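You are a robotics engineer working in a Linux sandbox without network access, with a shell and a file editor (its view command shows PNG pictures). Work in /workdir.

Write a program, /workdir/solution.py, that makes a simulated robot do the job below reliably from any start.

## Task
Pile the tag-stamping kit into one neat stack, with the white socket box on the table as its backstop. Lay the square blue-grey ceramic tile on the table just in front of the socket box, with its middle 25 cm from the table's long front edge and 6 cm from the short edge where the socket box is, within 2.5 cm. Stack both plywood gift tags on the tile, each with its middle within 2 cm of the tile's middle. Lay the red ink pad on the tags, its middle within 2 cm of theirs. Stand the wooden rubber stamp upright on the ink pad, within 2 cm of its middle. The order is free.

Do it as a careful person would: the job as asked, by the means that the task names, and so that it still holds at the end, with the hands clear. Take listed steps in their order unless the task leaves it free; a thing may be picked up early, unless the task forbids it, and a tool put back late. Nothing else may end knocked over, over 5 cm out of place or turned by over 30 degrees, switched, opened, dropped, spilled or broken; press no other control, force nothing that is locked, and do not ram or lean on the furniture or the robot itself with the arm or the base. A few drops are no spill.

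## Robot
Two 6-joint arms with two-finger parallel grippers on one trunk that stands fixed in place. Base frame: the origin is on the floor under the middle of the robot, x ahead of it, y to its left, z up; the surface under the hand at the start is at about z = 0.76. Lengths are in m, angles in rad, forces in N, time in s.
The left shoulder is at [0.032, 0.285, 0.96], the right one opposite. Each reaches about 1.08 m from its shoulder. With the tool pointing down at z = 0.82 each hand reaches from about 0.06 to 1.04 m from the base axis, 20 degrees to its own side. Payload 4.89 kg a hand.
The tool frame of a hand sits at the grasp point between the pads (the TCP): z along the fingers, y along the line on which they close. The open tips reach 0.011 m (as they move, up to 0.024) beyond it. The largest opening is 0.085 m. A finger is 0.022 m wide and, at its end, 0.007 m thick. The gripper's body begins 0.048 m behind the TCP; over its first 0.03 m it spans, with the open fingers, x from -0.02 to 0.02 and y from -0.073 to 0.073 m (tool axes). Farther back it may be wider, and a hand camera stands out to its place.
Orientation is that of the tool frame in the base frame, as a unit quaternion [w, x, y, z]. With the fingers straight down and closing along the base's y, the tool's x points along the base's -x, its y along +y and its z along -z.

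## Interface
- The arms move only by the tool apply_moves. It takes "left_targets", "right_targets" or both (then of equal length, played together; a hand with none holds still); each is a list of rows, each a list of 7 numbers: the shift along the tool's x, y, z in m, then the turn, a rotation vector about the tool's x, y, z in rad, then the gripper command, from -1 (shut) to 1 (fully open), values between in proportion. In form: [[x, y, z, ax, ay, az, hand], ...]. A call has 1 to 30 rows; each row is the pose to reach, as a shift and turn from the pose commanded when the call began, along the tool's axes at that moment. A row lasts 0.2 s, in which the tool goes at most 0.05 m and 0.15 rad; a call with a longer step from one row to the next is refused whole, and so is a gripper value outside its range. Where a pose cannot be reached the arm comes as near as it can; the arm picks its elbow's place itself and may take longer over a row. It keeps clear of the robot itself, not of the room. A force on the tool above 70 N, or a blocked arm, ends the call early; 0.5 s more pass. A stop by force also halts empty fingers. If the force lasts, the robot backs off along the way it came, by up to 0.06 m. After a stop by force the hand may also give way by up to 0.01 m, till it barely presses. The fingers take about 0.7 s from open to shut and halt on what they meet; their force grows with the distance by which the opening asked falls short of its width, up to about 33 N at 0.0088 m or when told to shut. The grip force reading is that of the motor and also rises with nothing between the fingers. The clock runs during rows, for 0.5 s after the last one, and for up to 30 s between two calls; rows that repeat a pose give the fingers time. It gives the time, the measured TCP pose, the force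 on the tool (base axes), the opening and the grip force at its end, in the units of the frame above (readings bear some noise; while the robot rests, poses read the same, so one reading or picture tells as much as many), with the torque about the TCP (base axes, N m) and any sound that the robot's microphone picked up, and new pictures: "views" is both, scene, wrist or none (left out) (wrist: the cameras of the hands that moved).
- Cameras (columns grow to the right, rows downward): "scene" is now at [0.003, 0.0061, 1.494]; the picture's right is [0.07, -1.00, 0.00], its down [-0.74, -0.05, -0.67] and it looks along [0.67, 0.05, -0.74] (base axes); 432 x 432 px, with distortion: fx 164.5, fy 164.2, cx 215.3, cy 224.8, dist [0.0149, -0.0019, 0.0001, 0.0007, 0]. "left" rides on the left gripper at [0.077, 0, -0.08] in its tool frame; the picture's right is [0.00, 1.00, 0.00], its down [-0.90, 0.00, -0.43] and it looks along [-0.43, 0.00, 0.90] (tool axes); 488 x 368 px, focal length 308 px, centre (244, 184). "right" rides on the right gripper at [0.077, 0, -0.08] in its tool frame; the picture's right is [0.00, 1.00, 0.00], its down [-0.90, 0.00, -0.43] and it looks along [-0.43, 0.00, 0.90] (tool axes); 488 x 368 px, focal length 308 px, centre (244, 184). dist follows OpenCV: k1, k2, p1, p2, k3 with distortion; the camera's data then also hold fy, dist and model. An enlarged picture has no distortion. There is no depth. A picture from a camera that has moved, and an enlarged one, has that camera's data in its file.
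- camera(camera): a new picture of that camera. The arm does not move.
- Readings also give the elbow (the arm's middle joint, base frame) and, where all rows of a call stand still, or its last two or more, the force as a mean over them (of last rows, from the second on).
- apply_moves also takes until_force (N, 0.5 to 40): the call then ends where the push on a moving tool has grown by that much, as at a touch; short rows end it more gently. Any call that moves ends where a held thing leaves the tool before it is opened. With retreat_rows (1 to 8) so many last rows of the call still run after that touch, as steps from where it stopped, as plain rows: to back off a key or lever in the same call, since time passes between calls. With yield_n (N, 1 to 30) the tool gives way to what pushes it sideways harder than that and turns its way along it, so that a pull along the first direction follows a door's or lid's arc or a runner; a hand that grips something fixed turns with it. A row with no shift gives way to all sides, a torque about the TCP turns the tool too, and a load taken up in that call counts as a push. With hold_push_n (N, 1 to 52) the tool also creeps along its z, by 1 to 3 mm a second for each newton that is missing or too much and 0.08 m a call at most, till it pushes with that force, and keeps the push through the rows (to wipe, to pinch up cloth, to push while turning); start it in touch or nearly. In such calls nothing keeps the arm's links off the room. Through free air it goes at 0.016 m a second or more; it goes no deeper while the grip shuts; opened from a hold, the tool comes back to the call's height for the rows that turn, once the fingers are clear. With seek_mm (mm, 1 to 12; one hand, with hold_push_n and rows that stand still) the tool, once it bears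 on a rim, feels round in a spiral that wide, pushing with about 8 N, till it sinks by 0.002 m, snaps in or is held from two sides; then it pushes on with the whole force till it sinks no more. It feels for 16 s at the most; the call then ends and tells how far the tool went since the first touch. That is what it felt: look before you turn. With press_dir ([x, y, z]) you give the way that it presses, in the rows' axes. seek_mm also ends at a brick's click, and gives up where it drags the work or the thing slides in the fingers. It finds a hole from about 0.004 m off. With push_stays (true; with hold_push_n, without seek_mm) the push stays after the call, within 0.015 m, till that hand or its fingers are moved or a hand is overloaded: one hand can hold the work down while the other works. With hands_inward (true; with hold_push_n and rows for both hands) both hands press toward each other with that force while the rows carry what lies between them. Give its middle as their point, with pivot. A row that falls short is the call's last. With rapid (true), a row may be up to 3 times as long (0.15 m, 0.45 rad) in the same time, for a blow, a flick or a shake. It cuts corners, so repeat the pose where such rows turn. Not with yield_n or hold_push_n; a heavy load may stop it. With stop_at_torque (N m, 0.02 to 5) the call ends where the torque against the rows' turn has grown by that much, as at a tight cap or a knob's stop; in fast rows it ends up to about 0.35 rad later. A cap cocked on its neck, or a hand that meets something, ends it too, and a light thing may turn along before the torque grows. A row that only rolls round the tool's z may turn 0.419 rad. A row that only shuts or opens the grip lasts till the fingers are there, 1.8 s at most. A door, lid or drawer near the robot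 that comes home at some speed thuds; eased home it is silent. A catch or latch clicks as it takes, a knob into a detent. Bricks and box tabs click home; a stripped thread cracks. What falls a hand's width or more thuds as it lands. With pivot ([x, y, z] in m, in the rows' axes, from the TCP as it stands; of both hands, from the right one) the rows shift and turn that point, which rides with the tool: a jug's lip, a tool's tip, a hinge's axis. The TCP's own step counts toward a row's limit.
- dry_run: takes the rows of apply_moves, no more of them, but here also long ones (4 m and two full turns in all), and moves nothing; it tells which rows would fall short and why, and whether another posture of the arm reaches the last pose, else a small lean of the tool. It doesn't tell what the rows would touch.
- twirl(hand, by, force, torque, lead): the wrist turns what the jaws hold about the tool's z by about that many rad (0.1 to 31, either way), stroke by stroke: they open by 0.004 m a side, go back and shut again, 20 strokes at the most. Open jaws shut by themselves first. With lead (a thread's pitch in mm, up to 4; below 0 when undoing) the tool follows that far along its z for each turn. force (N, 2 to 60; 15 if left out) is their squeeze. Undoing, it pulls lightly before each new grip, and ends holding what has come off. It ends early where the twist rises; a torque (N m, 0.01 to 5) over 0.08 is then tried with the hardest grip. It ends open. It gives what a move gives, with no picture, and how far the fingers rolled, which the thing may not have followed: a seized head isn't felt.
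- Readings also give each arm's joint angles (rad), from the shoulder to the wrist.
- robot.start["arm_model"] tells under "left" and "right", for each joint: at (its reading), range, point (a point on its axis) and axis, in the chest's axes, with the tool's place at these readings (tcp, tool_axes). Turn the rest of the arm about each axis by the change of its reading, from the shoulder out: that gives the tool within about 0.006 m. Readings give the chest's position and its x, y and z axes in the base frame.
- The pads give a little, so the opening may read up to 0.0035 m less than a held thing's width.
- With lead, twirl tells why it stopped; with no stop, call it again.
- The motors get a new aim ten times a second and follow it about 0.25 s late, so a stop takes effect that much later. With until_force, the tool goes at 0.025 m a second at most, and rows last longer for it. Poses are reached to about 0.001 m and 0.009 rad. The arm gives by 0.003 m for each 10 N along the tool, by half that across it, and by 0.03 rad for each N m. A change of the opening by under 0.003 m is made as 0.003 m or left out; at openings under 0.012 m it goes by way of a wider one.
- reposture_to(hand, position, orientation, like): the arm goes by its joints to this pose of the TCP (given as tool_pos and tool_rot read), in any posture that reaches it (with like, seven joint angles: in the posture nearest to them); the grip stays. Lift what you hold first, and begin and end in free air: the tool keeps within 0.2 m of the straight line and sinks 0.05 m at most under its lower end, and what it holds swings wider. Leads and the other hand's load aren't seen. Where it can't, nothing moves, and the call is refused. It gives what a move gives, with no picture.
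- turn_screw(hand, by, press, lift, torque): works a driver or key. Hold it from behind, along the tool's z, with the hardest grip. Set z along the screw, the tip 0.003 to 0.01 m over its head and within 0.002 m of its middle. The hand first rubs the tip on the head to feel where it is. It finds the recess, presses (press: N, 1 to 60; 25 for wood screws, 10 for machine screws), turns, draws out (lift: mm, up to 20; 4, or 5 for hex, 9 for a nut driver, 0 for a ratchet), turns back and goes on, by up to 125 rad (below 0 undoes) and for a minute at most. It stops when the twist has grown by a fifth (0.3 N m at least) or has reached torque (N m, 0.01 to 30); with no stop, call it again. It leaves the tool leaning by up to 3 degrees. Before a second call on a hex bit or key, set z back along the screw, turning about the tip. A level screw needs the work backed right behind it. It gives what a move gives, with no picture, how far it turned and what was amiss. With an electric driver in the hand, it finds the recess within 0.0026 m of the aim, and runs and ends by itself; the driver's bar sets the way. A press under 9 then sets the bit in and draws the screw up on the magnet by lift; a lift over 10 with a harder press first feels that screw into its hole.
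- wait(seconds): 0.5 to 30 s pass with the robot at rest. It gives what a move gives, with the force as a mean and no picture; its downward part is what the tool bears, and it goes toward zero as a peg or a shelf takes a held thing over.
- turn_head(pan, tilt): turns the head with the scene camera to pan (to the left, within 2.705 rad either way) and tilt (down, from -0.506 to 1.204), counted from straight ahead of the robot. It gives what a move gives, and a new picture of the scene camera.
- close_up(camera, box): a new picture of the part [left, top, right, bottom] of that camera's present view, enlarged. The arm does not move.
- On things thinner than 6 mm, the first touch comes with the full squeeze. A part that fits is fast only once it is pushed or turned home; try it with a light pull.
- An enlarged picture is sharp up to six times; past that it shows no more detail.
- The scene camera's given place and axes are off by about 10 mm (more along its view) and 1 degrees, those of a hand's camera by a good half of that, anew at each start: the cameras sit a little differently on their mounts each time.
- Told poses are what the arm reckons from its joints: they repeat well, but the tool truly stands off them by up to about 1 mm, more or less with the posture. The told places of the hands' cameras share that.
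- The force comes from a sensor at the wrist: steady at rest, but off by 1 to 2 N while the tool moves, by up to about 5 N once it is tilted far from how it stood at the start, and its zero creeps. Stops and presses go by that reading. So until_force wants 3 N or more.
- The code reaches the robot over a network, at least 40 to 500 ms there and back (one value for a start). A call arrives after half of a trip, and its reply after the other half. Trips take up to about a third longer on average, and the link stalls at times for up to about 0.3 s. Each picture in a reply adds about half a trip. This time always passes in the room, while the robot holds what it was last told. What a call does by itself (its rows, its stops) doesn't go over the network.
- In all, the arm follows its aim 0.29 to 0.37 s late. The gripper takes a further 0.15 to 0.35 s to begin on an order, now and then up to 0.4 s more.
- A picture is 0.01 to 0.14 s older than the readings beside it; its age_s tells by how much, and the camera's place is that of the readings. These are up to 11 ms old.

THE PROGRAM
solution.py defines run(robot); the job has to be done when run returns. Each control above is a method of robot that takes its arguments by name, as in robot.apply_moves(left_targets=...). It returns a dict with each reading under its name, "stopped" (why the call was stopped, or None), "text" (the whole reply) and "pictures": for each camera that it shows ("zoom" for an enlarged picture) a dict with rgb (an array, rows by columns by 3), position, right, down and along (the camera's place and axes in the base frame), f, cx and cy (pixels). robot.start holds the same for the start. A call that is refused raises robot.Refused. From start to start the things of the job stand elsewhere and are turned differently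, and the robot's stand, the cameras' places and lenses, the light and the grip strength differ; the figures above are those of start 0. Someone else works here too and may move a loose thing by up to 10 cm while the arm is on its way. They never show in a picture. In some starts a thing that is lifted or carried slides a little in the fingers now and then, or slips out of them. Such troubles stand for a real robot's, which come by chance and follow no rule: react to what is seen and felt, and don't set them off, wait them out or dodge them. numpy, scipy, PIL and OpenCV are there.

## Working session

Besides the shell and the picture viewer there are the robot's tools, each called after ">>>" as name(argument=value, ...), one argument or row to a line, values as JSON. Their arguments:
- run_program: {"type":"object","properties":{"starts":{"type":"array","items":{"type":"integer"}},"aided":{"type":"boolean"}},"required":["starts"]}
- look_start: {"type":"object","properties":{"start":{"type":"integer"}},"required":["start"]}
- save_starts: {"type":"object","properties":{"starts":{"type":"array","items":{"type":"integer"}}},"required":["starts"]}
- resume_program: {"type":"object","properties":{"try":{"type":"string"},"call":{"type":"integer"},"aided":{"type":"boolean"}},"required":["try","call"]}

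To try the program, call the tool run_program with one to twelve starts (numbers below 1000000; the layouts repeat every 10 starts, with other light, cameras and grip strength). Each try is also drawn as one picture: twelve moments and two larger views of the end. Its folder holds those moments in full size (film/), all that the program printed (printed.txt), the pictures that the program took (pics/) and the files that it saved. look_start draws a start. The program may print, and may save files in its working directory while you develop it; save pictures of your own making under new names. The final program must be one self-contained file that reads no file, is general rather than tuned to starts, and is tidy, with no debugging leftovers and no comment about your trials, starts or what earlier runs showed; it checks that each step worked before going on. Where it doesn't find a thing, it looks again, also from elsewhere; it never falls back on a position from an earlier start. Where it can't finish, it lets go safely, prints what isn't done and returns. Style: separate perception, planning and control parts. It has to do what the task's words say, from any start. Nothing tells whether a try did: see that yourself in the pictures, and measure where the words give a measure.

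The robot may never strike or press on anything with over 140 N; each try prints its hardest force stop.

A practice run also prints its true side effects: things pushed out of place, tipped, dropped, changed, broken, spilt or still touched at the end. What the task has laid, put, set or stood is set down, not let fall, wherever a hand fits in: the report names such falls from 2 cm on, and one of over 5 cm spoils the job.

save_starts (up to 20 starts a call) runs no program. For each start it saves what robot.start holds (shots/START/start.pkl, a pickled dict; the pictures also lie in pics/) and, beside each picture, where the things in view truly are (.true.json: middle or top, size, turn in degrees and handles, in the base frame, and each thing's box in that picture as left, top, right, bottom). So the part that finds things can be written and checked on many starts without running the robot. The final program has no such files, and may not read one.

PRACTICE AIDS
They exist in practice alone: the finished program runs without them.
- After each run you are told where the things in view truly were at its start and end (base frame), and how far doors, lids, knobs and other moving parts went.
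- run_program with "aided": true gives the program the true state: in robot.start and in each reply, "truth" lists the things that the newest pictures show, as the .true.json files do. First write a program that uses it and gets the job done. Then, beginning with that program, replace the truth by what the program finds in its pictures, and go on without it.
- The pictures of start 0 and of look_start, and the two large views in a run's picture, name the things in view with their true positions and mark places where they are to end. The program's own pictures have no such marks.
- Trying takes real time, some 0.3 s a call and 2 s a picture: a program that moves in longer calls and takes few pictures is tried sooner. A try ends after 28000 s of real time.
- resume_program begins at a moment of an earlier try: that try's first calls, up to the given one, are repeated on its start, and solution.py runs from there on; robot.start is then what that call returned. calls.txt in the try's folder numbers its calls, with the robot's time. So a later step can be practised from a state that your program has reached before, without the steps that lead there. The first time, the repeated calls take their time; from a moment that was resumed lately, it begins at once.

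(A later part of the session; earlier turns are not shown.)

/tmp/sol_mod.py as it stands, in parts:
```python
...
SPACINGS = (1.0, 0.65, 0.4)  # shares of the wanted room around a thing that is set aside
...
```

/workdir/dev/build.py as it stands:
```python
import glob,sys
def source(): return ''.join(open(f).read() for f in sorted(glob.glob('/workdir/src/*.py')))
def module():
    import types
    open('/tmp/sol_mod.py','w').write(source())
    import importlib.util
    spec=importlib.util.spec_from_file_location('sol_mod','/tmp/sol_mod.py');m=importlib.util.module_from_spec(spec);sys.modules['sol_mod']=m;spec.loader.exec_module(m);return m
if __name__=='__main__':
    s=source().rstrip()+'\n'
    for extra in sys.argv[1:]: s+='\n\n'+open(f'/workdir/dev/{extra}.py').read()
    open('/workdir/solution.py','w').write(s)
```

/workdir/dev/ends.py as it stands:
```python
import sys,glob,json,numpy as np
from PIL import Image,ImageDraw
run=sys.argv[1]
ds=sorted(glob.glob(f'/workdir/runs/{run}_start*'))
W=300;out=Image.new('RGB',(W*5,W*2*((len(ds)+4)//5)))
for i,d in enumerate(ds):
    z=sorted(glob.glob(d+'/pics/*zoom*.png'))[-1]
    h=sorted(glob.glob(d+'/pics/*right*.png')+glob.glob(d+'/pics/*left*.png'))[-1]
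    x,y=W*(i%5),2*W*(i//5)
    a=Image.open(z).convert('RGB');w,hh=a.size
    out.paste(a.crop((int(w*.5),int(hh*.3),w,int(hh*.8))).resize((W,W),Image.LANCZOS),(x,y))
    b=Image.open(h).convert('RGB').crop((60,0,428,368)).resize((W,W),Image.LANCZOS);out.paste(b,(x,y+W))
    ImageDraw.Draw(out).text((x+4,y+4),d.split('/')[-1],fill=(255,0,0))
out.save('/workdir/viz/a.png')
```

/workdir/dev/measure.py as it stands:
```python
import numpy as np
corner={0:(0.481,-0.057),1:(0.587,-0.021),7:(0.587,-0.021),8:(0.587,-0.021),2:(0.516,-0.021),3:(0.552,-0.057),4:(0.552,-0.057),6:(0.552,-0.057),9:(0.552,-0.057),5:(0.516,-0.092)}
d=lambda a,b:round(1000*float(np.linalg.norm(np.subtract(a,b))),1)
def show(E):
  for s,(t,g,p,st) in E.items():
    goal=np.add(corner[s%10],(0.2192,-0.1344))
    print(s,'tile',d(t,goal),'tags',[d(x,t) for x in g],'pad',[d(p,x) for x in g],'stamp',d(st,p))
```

```bash
cut -c1-130 /tmp/new_A.txt | uniq | tail -90
```

```text
20278 False 7 high 0 4s
  moved by slip stamp (0.401 0.169) y-66 tilt90 z0.000
  moved gift tag to (0.153 0.177) y-192
   0.3s left ink pad (0.374 0.087) h45 l5 o69 off-10 -> STACK-11(0.047 0.243) h-45 z0.024
  NONE
20318 False 7 high 0 3s
  moved by slip stamp (0.379 0.205) y-94 tilt90 z0.000
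  moved by slip gift tag (0.046 0.144) y77 tilt0 z0.000
   0.1s left ink pad (0.373 0.087) h45 l5 o78 off0 -> STACK-11(0.047 0.243) h-45 z0.024
  NONE
20321 False 5 high 0 4s
  moved ink pad to (0.544 0.270) y0
  NONE
20339 False 6 high 0 84s
  moved ink pad to (0.658 0.210) y24
  NONE
20478 False 3 high 0 10s
  moved by slip stamp (0.272 0.156) y-27 tilt93 z0.001
  moved gift tag to (0.236 0.252) y-201
  NONE
20479 False 9 high 0 21s
  moved gift tag to (0.108 0.202) y-192
  moved by slip ink pad (0.509 0.119) y5 tilt0 z0.000
  moved by slip stamp (0.057 0.172) y-204 tilt90 z0.000
   0.1s right stamp (0.159 0.124) h46 l0 o44 off-0 -> STACK-0(0.041 0.241) h-45 z0.047
  moved by slip stamp (0.057 0.172) y-204 tilt90 z0.000
  NONE
400 [0.98 8.41 0.   6.84]

real	23m1.669s
user	44m12.859s
sys	0m30.204s
```

```bash
cd /workdir; python3 dev/build.py; awk 'length>100 {print FILENAME":"FNR": "length": "$0}' solution.py; diff /tmp/solution_v4_clean.py solution.py; grep -c "pickle\|truth" solution.py; cp solution.py /tmp/solution_v5_clean.py
```

```text
1071a1072
> SPACINGS = (1.0, 0.65, 0.4)  # shares of the wanted room around a thing that is set aside
1441,1442c1442,1444
<         for grasp in itertools.islice(self._grasps(thing, firm_room), 6):
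<             for spot in itertools.islice(self._free_spots(grasp, room, shunning), 6):
---
>         grasps = itertools.islice(self._grasps(thing, firm_room), 6)
>         for spacing, grasp in itertools.product(SPACINGS, grasps):
>             for spot in itertools.islice(self._free_spots(grasp, room, spacing, shunning), 6):
1448c1450
<     def _free_spots(self, grasp, room, shunning):
---
>     def _free_spots(self, grasp, room, spacing, shunning):
1453c1455
<         along, inward, turns = combinations(np.arange(0.06, 0.5, 0.02), np.arange(0.05, 0.3, 0.02),
---
>         along, inward, turns = combinations(np.arange(0.06, 0.6, 0.02), np.arange(0.05, 0.3, 0.02),
1462c1464,1465
<         good = self.table.holds(loads, 0.02) & ~in_lane & (room.under(loads, margin) == 0)
---
>         free = room.under(loads, spacing * margin) == 0
>         good = self.table.holds(loads, 0.02) & free & ~in_lane
0
```

>>> run_program(
  starts=[978,188,288,388],
)

```text
start 978: the program ran to its end; ended at 465 s after 241 calls; force stops 0; side effects: none; picture: runs/029_start978/film.png
truly, at the start (base frame, m): drip tile middle [0.824, 0.081, 0.763], turned -135.0 degrees; craft table top top [1.354, 0.202, 0.76], turned -135.0 degrees; plywood gift tag middle [0.89, -0.018, 0.761], turned -135.0 degrees; plywood gift tag middle [0.707, -0.001, 0.761], turned -135.0 degrees; ink pad middle [0.912, 0.181, 0.767], turned -135.0 degrees; rubber stamp middle [0.769, -0.097, 0.792], turned -135.0 degrees; glue gun plug middle [0.863, -0.226, 0.803], turned -135.0 degrees
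truly, at the end (base frame, m): drip tile middle [0.792, -0.159, 0.763], turned 135.0 degrees; craft table top top [1.354, 0.202, 0.76], turned -135.0 degrees; plywood gift tag middle [0.794, -0.162, 0.767], turned 135.0 degrees; plywood gift tag middle [0.794, -0.161, 0.77], turned 135.0 degrees; ink pad middle [0.793, -0.16, 0.779], turned 135.0 degrees; rubber stamp middle [0.789, -0.162, 0.819], turned 135.0 degrees; pencil middle [0.484, -0.654, 0.824], turned -132.0 degrees; foam bud middle [0.499, -0.732, 0.839], turned -135.0 degrees; foam bud middle [0.463, -0.767, 0.839], turned -135.0 degrees; foam bud middle [0.534, -0.767, 0.839], turned -135.0 degrees; foam bud tray middle [0.516, -0.785, 0.835], turned -135.0 degrees; foam bud middle [0.499, -0.803, 0.839], turned -135.0 degrees; foam bud middle [0.569, -0.803, 0.839], turned -135.0 degrees; foam bud middle [0.534, -0.838, 0.839], turned -135.0 degrees
truly, parts that move: glue gun switch turns from -12 (shut) to 12 (open) degrees: 12 at the start, 12 to 12 on the way, 12 at the end
Setback: the load slipped out of the fingers
Setback: the load slipped out of the fingers
Setback: the load slipped out of the fingers
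Setback: the load slipped out of the fingers
Setback: the load slipped out of the fingers
Setback: the load slipped out of the fingers
The kit is stacked.

start 188: the program ran to its end; ended at 370 s after 145 calls; force stops 0; side effects: none; picture: runs/029_start188/film.png
truly, at the start (base frame, m): drip tile middle [0.824, 0.081, 0.763], turned -135.0 degrees; craft table top top [1.354, 0.202, 0.76], turned -135.0 degrees; plywood gift tag middle [0.89, -0.018, 0.761], turned -135.0 degrees; plywood gift tag middle [0.707, -0.001, 0.761], turned -135.0 degrees; ink pad middle [0.912, 0.181, 0.767], turned -135.0 degrees; rubber stamp middle [0.769, -0.097, 0.792], turned -135.0 degrees; glue gun plug middle [0.863, -0.226, 0.803], turned -135.0 degrees; pencil middle [0.484, -0.654, 0.824], turned -132.0 degrees
truly, at the end (base frame, m): drip tile middle [0.793, -0.161, 0.763], turned 135.0 degrees; craft table top top [1.354, 0.202, 0.76], turned -135.0 degrees; plywood gift tag middle [0.794, -0.162, 0.767], turned 135.0 degrees; ink pad middle [0.793, -0.16, 0.779], turned 135.0 degrees; rubber stamp middle [0.786, -0.162, 0.819], turned 135.0 degrees; pencil middle [0.484, -0.654, 0.824], turned -132.0 degrees; foam bud middle [0.499, -0.732, 0.839], turned -135.0 degrees; foam bud middle [0.463, -0.767, 0.839], turned -135.0 degrees; foam bud middle [0.534, -0.767, 0.839], turned -135.0 degrees; foam bud tray middle [0.516, -0.785, 0.835], turned -135.0 degrees; foam bud middle [0.499, -0.802, 0.839], turned -135.0 degrees; foam bud middle [0.569, -0.802, 0.839], turned -135.0 degrees; foam bud middle [0.534, -0.838, 0.839], turned -135.0 degrees
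truly, parts that move: loaded glue stick slides from 0 (shut) to 62 (open) mm: 0 at the start, 0 to 0 on the way, 0 at the end
The kit is stacked.

start 288: the program ran to its end; ended at 345 s after 145 calls; force stops 0; side effects: none; picture: runs/029_start288/film.png
truly, at the start (base frame, m): drip tile middle [0.824, 0.081, 0.763], turned -135.0 degrees; craft table top top [1.354, 0.202, 0.76], turned -135.0 degrees; plywood gift tag middle [0.89, -0.018, 0.761], turned -135.0 degrees; plywood gift tag middle [0.707, -0.001, 0.761], turned -135.0 degrees; ink pad middle [0.912, 0.181, 0.767], turned -135.0 degrees; rubber stamp middle [0.769, -0.097, 0.792], turned -135.0 degrees; glue gun plug middle [0.863, -0.226, 0.803], turned -135.0 degrees; pencil middle [0.484, -0.654, 0.824], turned -132.0 degrees
truly, at the end (base frame, m): drip tile middle [0.791, -0.159, 0.763], turned 134.0 degrees; craft table top top [1.354, 0.202, 0.76], turned -135.0 degrees; plywood gift tag middle [0.791, -0.159, 0.767], turned 135.0 degrees; plywood gift tag middle [0.791, -0.159, 0.77], turned 135.0 degrees; ink pad middle [0.79, -0.158, 0.779], turned 135.0 degrees; rubber stamp middle [0.785, -0.157, 0.819], turned 133.0 degrees; pencil middle [0.484, -0.654, 0.824], turned -132.0 degrees; foam bud middle [0.499, -0.732, 0.839], turned -135.0 degrees; foam bud middle [0.463, -0.767, 0.839], turned -135.0 degrees; foam bud middle [0.534, -0.767, 0.839], turned -135.0 degrees; foam bud tray middle [0.516, -0.785, 0.835], turned -135.0 degrees; foam bud middle [0.569, -0.802, 0.839], turned -135.0 degrees
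truly, parts that move: glue gun switch turns from -12 (shut) to 12 (open) degrees: 12 at the start, 12 to 12 on the way, 12 at the end
The kit is stacked.

start 388: the program ran to its end; ended at 363 s after 174 calls; force stops 0; side effects: none; picture: runs/029_start388/film.png
truly, at the start (base frame, m): drip tile middle [0.824, 0.081, 0.763], turned -135.0 degrees; craft table top top [1.354, 0.202, 0.76], turned -135.0 degrees; plywood gift tag middle [0.89, -0.018, 0.761], turned -135.0 degrees; plywood gift tag middle [0.707, -0.001, 0.761], turned -135.0 degrees; ink pad middle [0.912, 0.181, 0.767], turned -135.0 degrees; rubber stamp middle [0.769, -0.097, 0.792], turned -135.0 degrees; glue gun plug middle [0.863, -0.226, 0.803], turned -135.0 degrees
truly, at the end (base frame, m): drip tile middle [0.791, -0.159, 0.763], turned 135.0 degrees; craft table top top [1.354, 0.202, 0.76], turned -135.0 degrees; plywood gift tag middle [0.792, -0.157, 0.767], turned 135.0 degrees; ink pad middle [0.789, -0.158, 0.779], turned 135.0 degrees; rubber stamp middle [0.786, -0.156, 0.819], turned 135.0 degrees; pencil middle [0.484, -0.654, 0.824], turned -132.0 degrees; foam bud middle [0.499, -0.732, 0.839], turned -135.0 degrees; foam bud middle [0.463, -0.767, 0.839], turned -135.0 degrees; foam bud middle [0.534, -0.767, 0.839], turned -135.0 degrees; foam bud tray middle [0.516, -0.785, 0.835], turned -135.0 degrees; foam bud middle [0.499, -0.803, 0.839], turned -135.0 degrees; foam bud middle [0.569, -0.803, 0.839], turned -135.0 degrees; foam bud middle [0.534, -0.838, 0.839], turned -135.0 degrees
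truly, parts that move: glue gun switch turns from -12 (shut) to 12 (open) degrees: 12 at the start, 12 to 12 on the way, 12 at the end
Setback: the load slipped out of the fingers
Setback: the load slipped out of the fingers
The kit is stacked.
```

```bash
cd /workdir; python3 - <<'E'
import glob
from PIL import Image,ImageDraw
run='029_start978'
fs=sorted(glob.glob(f'/workdir/runs/{run}/pics/*right.png')+glob.glob(f'/workdir/runs/{run}/pics/*left.png'))[11:]
W,H=244,184;n=8
out=Image.new('RGB',(W*n,H*((len(fs)+n-1)//n)))
for i,f in enumerate(fs):
    out.paste(Image.open(f).convert('RGB').resize((W,H),Image.LANCZOS),(W*(i%n),H*(i//n)))
    ImageDraw.Draw(out).text((W*(i%n)+3,H*(i//n)+3),f.split('/')[-1],fill=(255,0,0))
out.save('/workdir/viz/a.png')
E
```

```text
(no output)
```

View /workdir/viz/a.png

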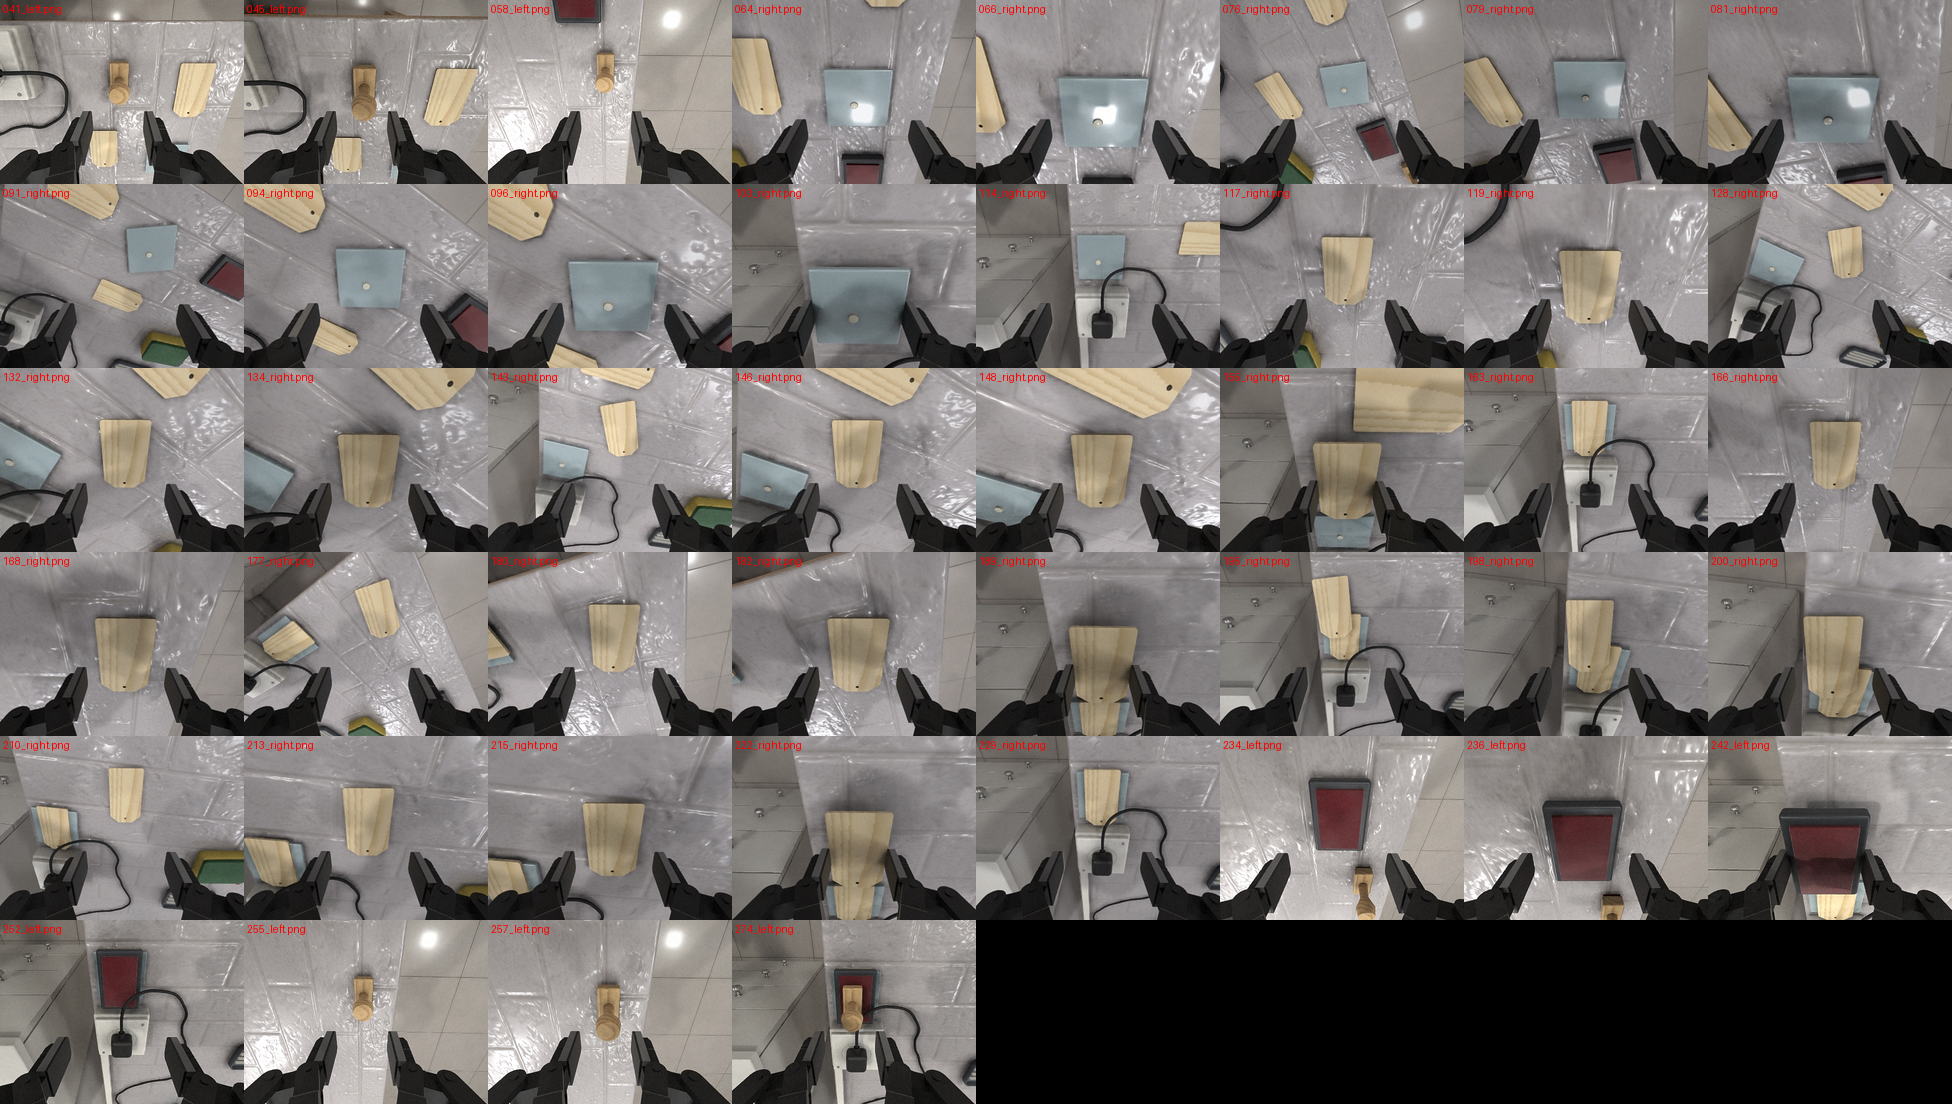

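>>> run_program(
  starts=[31400,27181,16182,14143,57724,69315,30106,86607,43428,99999],
)

```text
start 31400: the program ran to its end; ended at 347 s after 165 calls; force stops 0; side effects: none; picture: runs/030_start31400/film.png
truly, at the start (base frame, m): drip tile middle [0.718, 0.046, 0.763], turned -135.0 degrees; craft table top top [1.248, 0.166, 0.76], turned -135.0 degrees; plywood gift tag middle [0.634, -0.125, 0.761], turned -135.0 degrees; plywood gift tag middle [0.557, -0.071, 0.761], turned -135.0 degrees; ink pad middle [0.994, 0.119, 0.767], turned -135.0 degrees; rubber stamp middle [0.739, -0.051, 0.792], turned -135.0 degrees; glue gun plug middle [0.757, -0.261, 0.803], turned -135.0 degrees
truly, at the end (base frame, m): drip tile middle [0.687, -0.196, 0.763], turned 135.0 degrees; craft table top top [1.248, 0.166, 0.76], turned -135.0 degrees; plywood gift tag middle [0.686, -0.195, 0.767], turned -45.0 degrees; ink pad middle [0.686, -0.194, 0.779], turned 135.0 degrees; rubber stamp middle [0.679, -0.194, 0.819], turned 133.0 degrees; pencil middle [0.378, -0.689, 0.824], turned -132.0 degrees; foam bud middle [0.393, -0.767, 0.839], turned -135.0 degrees; foam bud middle [0.428, -0.802, 0.839], turned -135.0 degrees; foam bud tray middle [0.41, -0.82, 0.835], turned -135.0 degrees; foam bud middle [0.463, -0.838, 0.839], turned -135.0 degrees
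truly, parts that move: glue gun switch turns from -12 (shut) to 12 (open) degrees: 12 at the start, 12 to 12 on the way, 12 at the end
Setback: something has been moved
The kit is stacked.

start 27181: the program ran to its end; ended at 335 s after 147 calls; force stops 0; side effects: none; picture: runs/030_start27181/film.png
truly, at the start (base frame, m): drip tile middle [0.815, 0.09, 0.763], turned -135.0 degrees; craft table top top [1.354, 0.202, 0.76], turned -135.0 degrees; plywood gift tag middle [0.836, -0.025, 0.761], turned -135.0 degrees; plywood gift tag middle [0.729, -0.043, 0.761], turned -135.0 degrees; ink pad middle [1.064, 0.189, 0.767], turned -135.0 degrees; rubber stamp middle [0.929, 0.067, 0.792], turned -135.0 degrees; glue gun plug middle [0.863, -0.226, 0.803], turned -135.0 degrees; pencil middle [0.484, -0.654, 0.824], turned -132.0 degrees
truly, at the end (base frame, m): drip tile middle [0.792, -0.159, 0.763], turned 135.0 degrees; craft table top top [1.354, 0.202, 0.76], turned -135.0 degrees; plywood gift tag middle [0.792, -0.159, 0.767], turned 135.0 degrees; ink pad middle [0.79, -0.159, 0.779], turned 135.0 degrees; rubber stamp middle [0.787, -0.159, 0.819], turned 132.0 degrees; pencil middle [0.484, -0.654, 0.824], turned -132.0 degrees; foam bud middle [0.499, -0.732, 0.839], turned -135.0 degrees; foam bud middle [0.463, -0.767, 0.839], turned -135.0 degrees; foam bud middle [0.534, -0.767, 0.839], turned -135.0 degrees; foam bud tray middle [0.516, -0.785, 0.835], turned -135.0 degrees; foam bud middle [0.499, -0.802, 0.839], turned -135.0 degrees; foam bud middle [0.569, -0.802, 0.839], turned -135.0 degrees; foam bud middle [0.534, -0.838, 0.839], turned -135.0 degrees
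truly, parts that move: glue gun switch turns from -12 (shut) to 12 (open) degrees: 12 at the start, 12 to 12 on the way, 12 at the end
The kit is stacked.

start 16182: the program ran to its end; ended at 293 s after 128 calls; force stops 0; side effects: none; picture: runs/030_start16182/film.png
truly, at the start (base frame, m): drip tile middle [0.894, 0.187, 0.763], turned -135.0 degrees; craft table top top [1.283, 0.202, 0.76], turned -135.0 degrees; plywood gift tag middle [0.908, 0.066, 0.761], turned -135.0 degrees; plywood gift tag middle [0.62, 0.002, 0.761], turned -135.0 degrees; ink pad middle [0.975, 0.299, 0.767], turned -135.0 degrees; rubber stamp middle [0.807, 0.165, 0.792], turned -135.0 degrees; glue gun plug middle [0.792, -0.226, 0.803], turned -135.0 degrees
truly, at the end (base frame, m): drip tile middle [0.719, -0.159, 0.763], turned -135.0 degrees; craft table top top [1.283, 0.202, 0.76], turned -135.0 degrees; plywood gift tag middle [0.72, -0.158, 0.77], turned 135.0 degrees; plywood gift tag middle [0.72, -0.159, 0.767], turned 135.0 degrees; ink pad middle [0.718, -0.158, 0.779], turned 135.0 degrees; rubber stamp middle [0.712, -0.157, 0.819], turned 136.0 degrees; pencil middle [0.414, -0.654, 0.824], turned -132.0 degrees; foam bud middle [0.428, -0.732, 0.839], turned -135.0 degrees; foam bud middle [0.463, -0.767, 0.839], turned -135.0 degrees; foam bud middle [0.392, -0.767, 0.839], turned -135.0 degrees; foam bud tray middle [0.445, -0.785, 0.835], turned -135.0 degrees; foam bud middle [0.499, -0.803, 0.839], turned -135.0 degrees
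truly, parts that move: glue gun switch turns from -12 (shut) to 12 (open) degrees: 12 at the start, 12 to 12 on the way, 12 at the end
The kit is stacked.

start 14143: the program ran to its end; ended at 327 s after 144 calls; force stops 0; side effects: none; picture: runs/030_start14143/film.png
truly, at the start (base frame, m): drip tile middle [0.846, 0.099, 0.763], turned 135.0 degrees; craft table top top [1.319, 0.166, 0.76], turned -135.0 degrees; plywood gift tag middle [0.725, -0.128, 0.761], turned -135.0 degrees; plywood gift tag middle [0.661, -0.009, 0.761], turned -135.0 degrees; ink pad middle [0.808, -0.052, 0.767], turned -135.0 degrees; rubber stamp middle [0.911, 0.069, 0.792], turned -135.0 degrees; glue gun plug middle [0.827, -0.261, 0.803], turned -135.0 degrees; pencil middle [0.449, -0.689, 0.824], turned -132.0 degrees; glue gun cord middle [0.979, -0.313, 0.768]
truly, at the end (base frame, m): drip tile middle [0.756, -0.194, 0.763], turned 135.0 degrees; craft table top top [1.319, 0.166, 0.76], turned -135.0 degrees; plywood gift tag middle [0.757, -0.194, 0.77], turned -45.0 degrees; plywood gift tag middle [0.758, -0.195, 0.767], turned 135.0 degrees; ink pad middle [0.758, -0.195, 0.779], turned 135.0 degrees; rubber stamp middle [0.751, -0.192, 0.819], turned 134.0 degrees; pencil middle [0.449, -0.689, 0.824], turned -132.0 degrees; foam bud middle [0.463, -0.767, 0.839], turned -135.0 degrees; foam bud middle [0.499, -0.802, 0.839], turned -135.0 degrees; foam bud tray middle [0.481, -0.82, 0.835], turned -135.0 degrees; foam bud middle [0.534, -0.838, 0.839], turned -135.0 degrees
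truly, parts that move: glue gun switch turns from -12 (shut) to 12 (open) degrees: 12 at the start, 12 to 12 on the way, 12 at the end
The kit is stacked.

start 57724: the program ran to its end; ended at 360 s after 169 calls; force stops 0; side effects: none; picture: runs/030_start57724/film.png
truly, at the start (base frame, m): drip tile middle [0.937, 0.159, 0.763], turned -135.0 degrees; craft table top top [1.319, 0.166, 0.76], turned -135.0 degrees; plywood gift tag middle [0.941, -0.057, 0.761], turned -135.0 degrees; plywood gift tag middle [0.77, -0.05, 0.761], turned -135.0 degrees; ink pad middle [1.027, 0.031, 0.767], turned -135.0 degrees; rubber stamp middle [0.863, 0.193, 0.792], turned -135.0 degrees; glue gun plug middle [0.827, -0.261, 0.803], turned -135.0 degrees
truly, at the end (base frame, m): drip tile middle [0.757, -0.193, 0.763], turned -135.0 degrees; craft table top top [1.319, 0.166, 0.76], turned -135.0 degrees; plywood gift tag middle [0.757, -0.194, 0.77], turned 135.0 degrees; ink pad middle [0.757, -0.196, 0.779], turned 135.0 degrees; rubber stamp middle [0.755, -0.198, 0.819], turned 135.0 degrees; pencil middle [0.449, -0.689, 0.824], turned -132.0 degrees; foam bud middle [0.463, -0.767, 0.839], turned -135.0 degrees; foam bud tray middle [0.481, -0.82, 0.835], turned -135.0 degrees
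truly, parts that move: glue gun switch turns from -12 (shut) to 12 (open) degrees: 12 at the start, 12 to 12 on the way, 12 at the end; glue gun trigger slides from 0 (shut) to 10 (open) mm: -0 at the start, -0 to -0 on the way, -0 at the end
Setback: a finger came down on something beside the tile
Setback: the gift tag hangs askew in the fingers
The kit is stacked.

start 69315: the program ran to its end; ended at 318 s after 155 calls; force stops 0; side effects: none; picture: runs/030_start69315/film.png
truly, at the start (base frame, m): drip tile middle [0.743, 0.021, 0.763], turned -135.0 degrees; craft table top top [1.283, 0.131, 0.76], turned -135.0 degrees; plywood gift tag middle [0.689, -0.115, 0.761], turned -135.0 degrees; plywood gift tag middle [0.602, -0.075, 0.761], turned -135.0 degrees; ink pad middle [0.823, 0.106, 0.767], turned -135.0 degrees; rubber stamp middle [0.907, -0.111, 0.792], turned -135.0 degrees; glue gun plug middle [0.792, -0.297, 0.803], turned -135.0 degrees
truly, at the end (base frame, m): drip tile middle [0.722, -0.229, 0.763], turned 135.0 degrees; craft table top top [1.283, 0.131, 0.76], turned -135.0 degrees; plywood gift tag middle [0.722, -0.229, 0.767], turned 134.0 degrees; plywood gift tag middle [0.723, -0.23, 0.77], turned 135.0 degrees; ink pad middle [0.721, -0.228, 0.779], turned 135.0 degrees; rubber stamp middle [0.715, -0.226, 0.819], turned 133.0 degrees; pencil middle [0.414, -0.725, 0.824], turned -132.0 degrees; foam bud middle [0.428, -0.802, 0.839], turned -135.0 degrees; foam bud middle [0.463, -0.838, 0.839], turned -135.0 degrees; foam bud tray middle [0.446, -0.856, 0.835], turned -135.0 degrees
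truly, parts that move: loaded glue stick slides from 0 (shut) to 62 (open) mm: 0 at the start, 0 to 0 on the way, 0 at the end; glue gun trigger slides from 0 (shut) to 10 (open) mm: -0 at the start, -0 to -0 on the way, -0 at the end
Setback: the load slipped out of the fingers
The kit is stacked.

start 30106: the program ran to its end; ended at 332 s after 158 calls; force stops 0; side effects: none; picture: runs/030_start30106/film.png
truly, at the start (base frame, m): drip tile middle [0.822, 0.013, 0.763], turned -135.0 degrees; craft table top top [1.319, 0.166, 0.76], turned -135.0 degrees; plywood gift tag middle [0.733, -0.104, 0.761], turned -135.0 degrees; plywood gift tag middle [0.688, -0.074, 0.761], turned -135.0 degrees; ink pad middle [1.022, 0.126, 0.767], turned -135.0 degrees; rubber stamp middle [0.779, 0.098, 0.792], turned -135.0 degrees; glue gun plug middle [0.827, -0.262, 0.803], turned -135.0 degrees
truly, at the end (base frame, m): drip tile middle [0.757, -0.195, 0.763], turned -135.0 degrees; craft table top top [1.319, 0.166, 0.76], turned -135.0 degrees; plywood gift tag middle [0.758, -0.195, 0.77], turned -45.0 degrees; plywood gift tag middle [0.758, -0.196, 0.767], turned 135.0 degrees; ink pad middle [0.757, -0.196, 0.779], turned 135.0 degrees; rubber stamp middle [0.752, -0.197, 0.819], turned 135.0 degrees; pencil middle [0.449, -0.689, 0.824], turned -132.0 degrees; foam bud middle [0.463, -0.767, 0.839], turned -135.0 degrees; foam bud middle [0.428, -0.803, 0.839], turned -135.0 degrees; foam bud middle [0.499, -0.803, 0.839], turned -135.0 degrees; foam bud tray middle [0.481, -0.82, 0.835], turned -135.0 degrees; foam bud middle [0.463, -0.838, 0.839], turned -135.0 degrees; foam bud middle [0.534, -0.838, 0.839], turned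 -135.0 degrees
truly, parts that move: loaded glue stick slides from 0 (shut) to 62 (open) mm: 0 at the start, 0 to 0 on the way, 0 at the end; glue gun trigger slides from 0 (shut) to 10 (open) mm: -0 at the start, -0 to -0 on the way, -0 at the end
The kit is stacked.

start 86607: the program ran to its end; ended at 335 s after 146 calls; force stops 0; side effects: none; picture: runs/030_start86607/film.png
truly, at the start (base frame, m): drip tile middle [0.841, 0.064, 0.763], turned -135.0 degrees; craft table top top [1.354, 0.202, 0.76], turned -135.0 degrees; plywood gift tag middle [0.868, -0.039, 0.761], turned -135.0 degrees; plywood gift tag middle [0.679, 0.009, 0.761], turned -135.0 degrees; ink pad middle [1.017, 0.287, 0.767], turned -135.0 degrees; rubber stamp middle [0.783, -0.065, 0.792], turned -135.0 degrees; glue gun plug middle [0.863, -0.226, 0.803], turned -135.0 degrees; glue gun cord middle [1.014, -0.278, 0.768]
truly, at the end (base frame, m): drip tile middle [0.792, -0.159, 0.763], turned -135.0 degrees; craft table top top [1.354, 0.202, 0.76], turned -135.0 degrees; plywood gift tag middle [0.791, -0.16, 0.767], turned 135.0 degrees; plywood gift tag middle [0.793, -0.16, 0.77], turned 135.0 degrees; ink pad middle [0.792, -0.16, 0.779], turned 135.0 degrees; rubber stamp middle [0.788, -0.164, 0.819], turned 135.0 degrees; pencil middle [0.484, -0.654, 0.824], turned -132.0 degrees; foam bud middle [0.499, -0.732, 0.839], turned -135.0 degrees; foam bud middle [0.463, -0.767, 0.839], turned -135.0 degrees; foam bud middle [0.534, -0.767, 0.839], turned -135.0 degrees; foam bud tray middle [0.516, -0.785, 0.835], turned -135.0 degrees; foam bud middle [0.499, -0.802, 0.839], turned -135.0 degrees; foam bud middle [0.569, -0.802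, 0.839], turned -135.0 degrees; foam bud middle [0.534, -0.838, 0.839], turned -135.0 degrees
truly, parts that move: glue gun switch turns from -12 (shut) to 12 (open) degrees: 12 at the start, 12 to 12 on the way, 12 at the end
The kit is stacked.

start 43428: the program ran to its end; ended at 323 s after 153 calls; force stops 0; side effects: none; picture: runs/030_start43428/film.png
truly, at the start (base frame, m): drip tile middle [0.824, 0.081, 0.763], turned -135.0 degrees; craft table top top [1.354, 0.202, 0.76], turned -135.0 degrees; plywood gift tag middle [0.89, -0.018, 0.761], turned -135.0 degrees; plywood gift tag middle [0.707, -0.001, 0.761], turned -135.0 degrees; ink pad middle [0.912, 0.181, 0.767], turned -135.0 degrees; rubber stamp middle [0.769, -0.097, 0.792], turned -135.0 degrees; glue gun plug middle [0.863, -0.226, 0.803], turned -135.0 degrees
truly, at the end (base frame, m): drip tile middle [0.792, -0.159, 0.763], turned 135.0 degrees; craft table top top [1.354, 0.202, 0.76], turned -135.0 degrees; plywood gift tag middle [0.793, -0.159, 0.767], turned 135.0 degrees; plywood gift tag middle [0.794, -0.159, 0.77], turned 135.0 degrees; ink pad middle [0.792, -0.159, 0.779], turned 135.0 degrees; rubber stamp middle [0.785, -0.155, 0.819], turned 135.0 degrees; pencil middle [0.484, -0.654, 0.824], turned -132.0 degrees; foam bud middle [0.499, -0.732, 0.839], turned -135.0 degrees; foam bud middle [0.463, -0.767, 0.839], turned -135.0 degrees; foam bud middle [0.534, -0.767, 0.839], turned -135.0 degrees; foam bud tray middle [0.516, -0.785, 0.835], turned -135.0 degrees; foam bud middle [0.499, -0.803, 0.839], turned -135.0 degrees; foam bud middle [0.569, -0.803, 0.839], turned -135.0 degrees; foam bud middle [0.534, -0.838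, 0.839], turned -135.0 degrees
truly, parts that move: loaded glue stick slides from 0 (shut) to 62 (open) mm: 0 at the start, 0 to 0 on the way, 0 at the end
Setback: something has been moved
The kit is stacked.

start 99999: the program ran to its end; ended at 493 s after 218 calls; force stops 0; side effects: none; picture: runs/030_start99999/film.png
truly, at the start (base frame, m): drip tile middle [0.779, 0.055, 0.763], turned -135.0 degrees; craft table top top [1.319, 0.166, 0.76], turned -135.0 degrees; plywood gift tag middle [0.723, -0.134, 0.761], turned -135.0 degrees; plywood gift tag middle [0.67, -0.1, 0.761], turned -135.0 degrees; ink pad middle [1.091, 0.26, 0.767], turned -135.0 degrees; rubber stamp middle [0.752, -0.033, 0.792], turned -135.0 degrees; glue gun plug middle [0.827, -0.262, 0.803], turned -135.0 degrees
truly, at the end (base frame, m): drip tile middle [0.757, -0.194, 0.763], turned 135.0 degrees; craft table top top [1.319, 0.166, 0.76], turned -135.0 degrees; plywood gift tag middle [0.758, -0.195, 0.77], turned 135.0 degrees; plywood gift tag middle [0.757, -0.195, 0.767], turned 135.0 degrees; ink pad middle [0.756, -0.194, 0.779], turned 135.0 degrees; rubber stamp middle [0.752, -0.199, 0.819], turned 135.0 degrees; pencil middle [0.449, -0.689, 0.824], turned -132.0 degrees; foam bud middle [0.463, -0.767, 0.839], turned -135.0 degrees; foam bud middle [0.428, -0.803, 0.839], turned -135.0 degrees; foam bud middle [0.499, -0.803, 0.839], turned -135.0 degrees; foam bud tray middle [0.481, -0.82, 0.835], turned -135.0 degrees; foam bud middle [0.463, -0.838, 0.839], turned -135.0 degrees; foam bud middle [0.534, -0.838, 0.839], turned -135.0 degrees
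truly, parts that move: glue gun switch turns from -12 (shut) to 12 (open) degrees: 12 at the start, 12 to 12 on the way, 12 at the end; loaded glue stick slides from 0 (shut) to 62 (open) mm: 0 at the start, 0 to 0 on the way, 0 at the end
Setback: a finger came down on something beside the gift tag
Setback: a finger came down on something beside the gift tag
Setback: the load slipped out of the fingers
Setback: the load slipped out of the fingers
The kit is stacked.
```

```bash
cd /workdir; python3 - <<'E'
import sys;sys.path.insert(0,'/workdir/dev')
from measure import show
show({978:((.792,-.159),[(.794,-.162),(.794,-.161)],(.793,-.16),(.789,-.162)),
188:((.793,-.161),[(.794,-.162)],(.793,-.16),(.786,-.162)),
288:((.791,-.159),[(.791,-.159),(.791,-.159)],(.79,-.158),(.785,-.157)),
388:((.791,-.159),[(.792,-.157)],(.789,-.158),(.786,-.156)),
31400:((.687,-.196),[(.686,-.195)],(.686,-.194),(.679,-.194)),
27181:((.792,-.159),[(.792,-.159)],(.79,-.159),(.787,-.159)),
16182:((.719,-.159),[(.72,-.158),(.72,-.159)],(.718,-.158),(.712,-.157)),
14143:((.756,-.194),[(.757,-.194),(.758,-.195)],(.758,-.195),(.751,-.192)),
57724:((.757,-.193),[(.757,-.194)],(.757,-.196),(.755,-.198)),
69315:((.722,-.229),[(.722,-.229),(.723,-.23)],(.721,-.228),(.715,-.226)),
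30106:((.757,-.195),[(.758,-.195),(.758,-.196)],(.757,-.196),(.752,-.197)),
86607:((.792,-.159),[(.791,-.16),(.793,-.16)],(.792,-.16),(.788,-.164)),
43428:((.792,-.159),[(.793,-.159),(.794,-.159)],(.792,-.159),(.785,-.155)),
99999:((.757,-.194),[(.758,-.195),(.757,-.195)],(.756,-.194),(.752,-.199))})
import glob
from PIL import Image,ImageDraw
W,H=244,184;n=8
out=Image.new('RGB',(W*n,H*4))
for r,run in enumerate(('030_start57724','030_start99999')):
    fs=sorted(glob.glob(f'/workdir/runs/{run}/pics/*right.png')+glob.glob(f'/workdir/runs/{run}/pics/*left.png'))[11:27]
    for i,f in enumerate(fs):
        xy=(W*(i%n),H*(2*r+i//n))
        out.paste(Image.open(f).convert('RGB').resize((W,H),Image.LANCZOS),xy)
        ImageDraw.Draw(out).text((xy[0]+3,xy[1]+3),run[9:]+' '+f.split('/')[-1],fill=(255,0,0))
out.save('/workdir/viz/b.png')
E
python3 dev/ends.py 030; cmp solution.py runs/030_start99999/solution.py && echo same
```

```text
978 tile 14.6 tags [3.6, 2.8] pad [2.2, 1.4] stamp 4.5
188 tile 14.3 tags [1.4] pad [2.2] stamp 7.3
288 tile 15.6 tags [0.0, 0.0] pad [1.4, 1.4] stamp 5.1
388 tile 15.6 tags [2.2] pad [3.2] stamp 3.6
31400 tile 14.0 tags [1.4] pad [1.0] stamp 7.0
27181 tile 14.6 tags [0.0] pad [2.0] stamp 3.0
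16182 tile 16.6 tags [1.4, 1.0] pad [2.0, 2.2] stamp 6.1
14143 tile 15.4 tags [1.0, 2.2] pad [1.4, 0.0] stamp 7.6
57724 tile 14.3 tags [1.0] pad [2.0] stamp 2.8
69315 tile 13.5 tags [0.0, 1.4] pad [1.4, 2.8] stamp 6.3
30106 tile 14.6 tags [1.0, 1.4] pad [1.4, 1.0] stamp 5.1
86607 tile 14.6 tags [1.4, 1.4] pad [1.0, 1.0] stamp 5.7
43428 tile 14.6 tags [1.0, 2.0] pad [1.0, 2.0] stamp 8.1
99999 tile 14.4 tags [1.4, 1.0] pad [2.2, 1.4] stamp 6.4
same
```

View /workdir/viz/a.png

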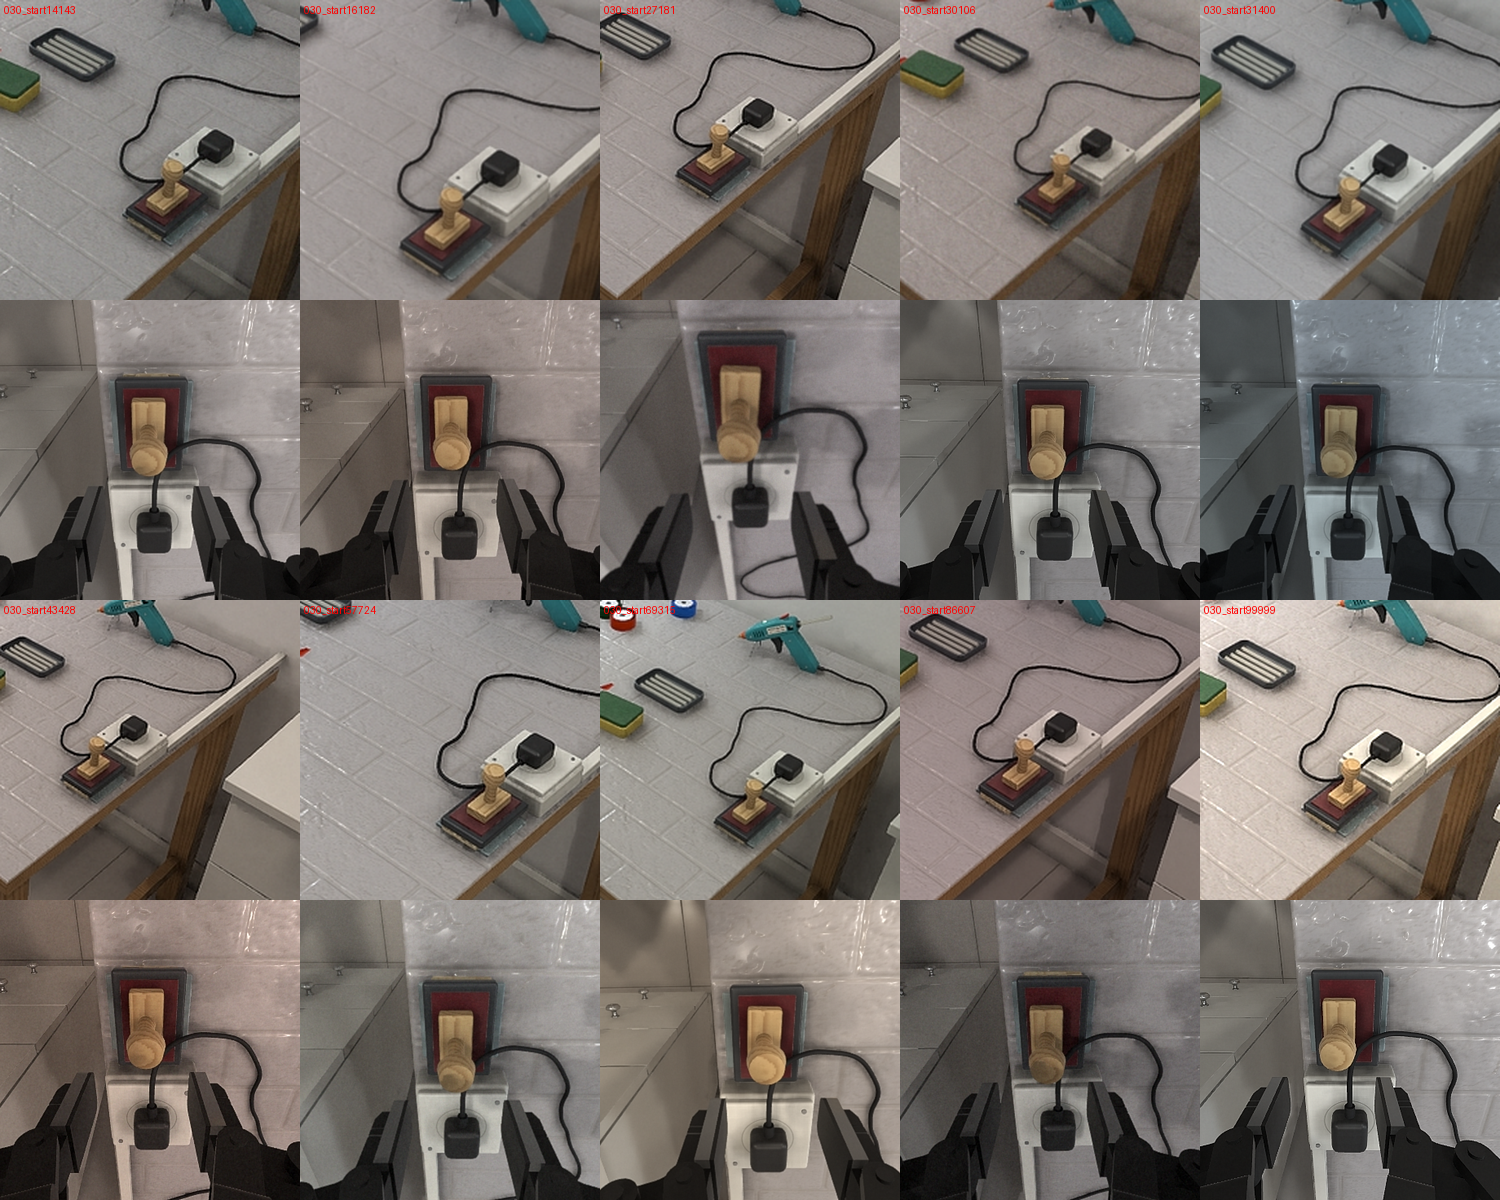

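View /workdir/viz/b.png

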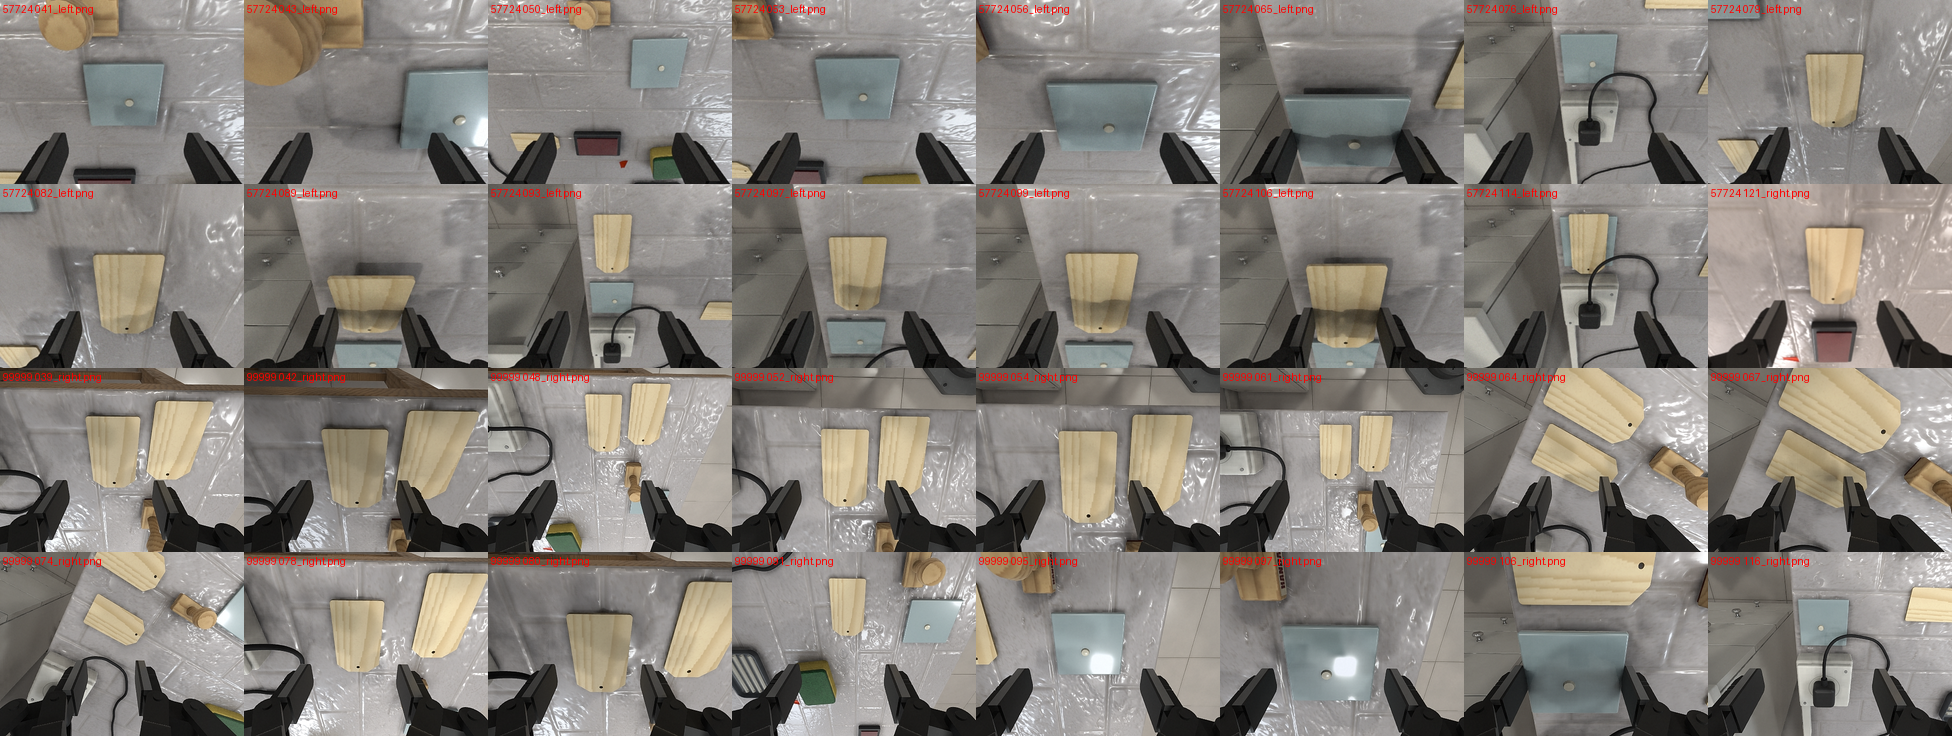

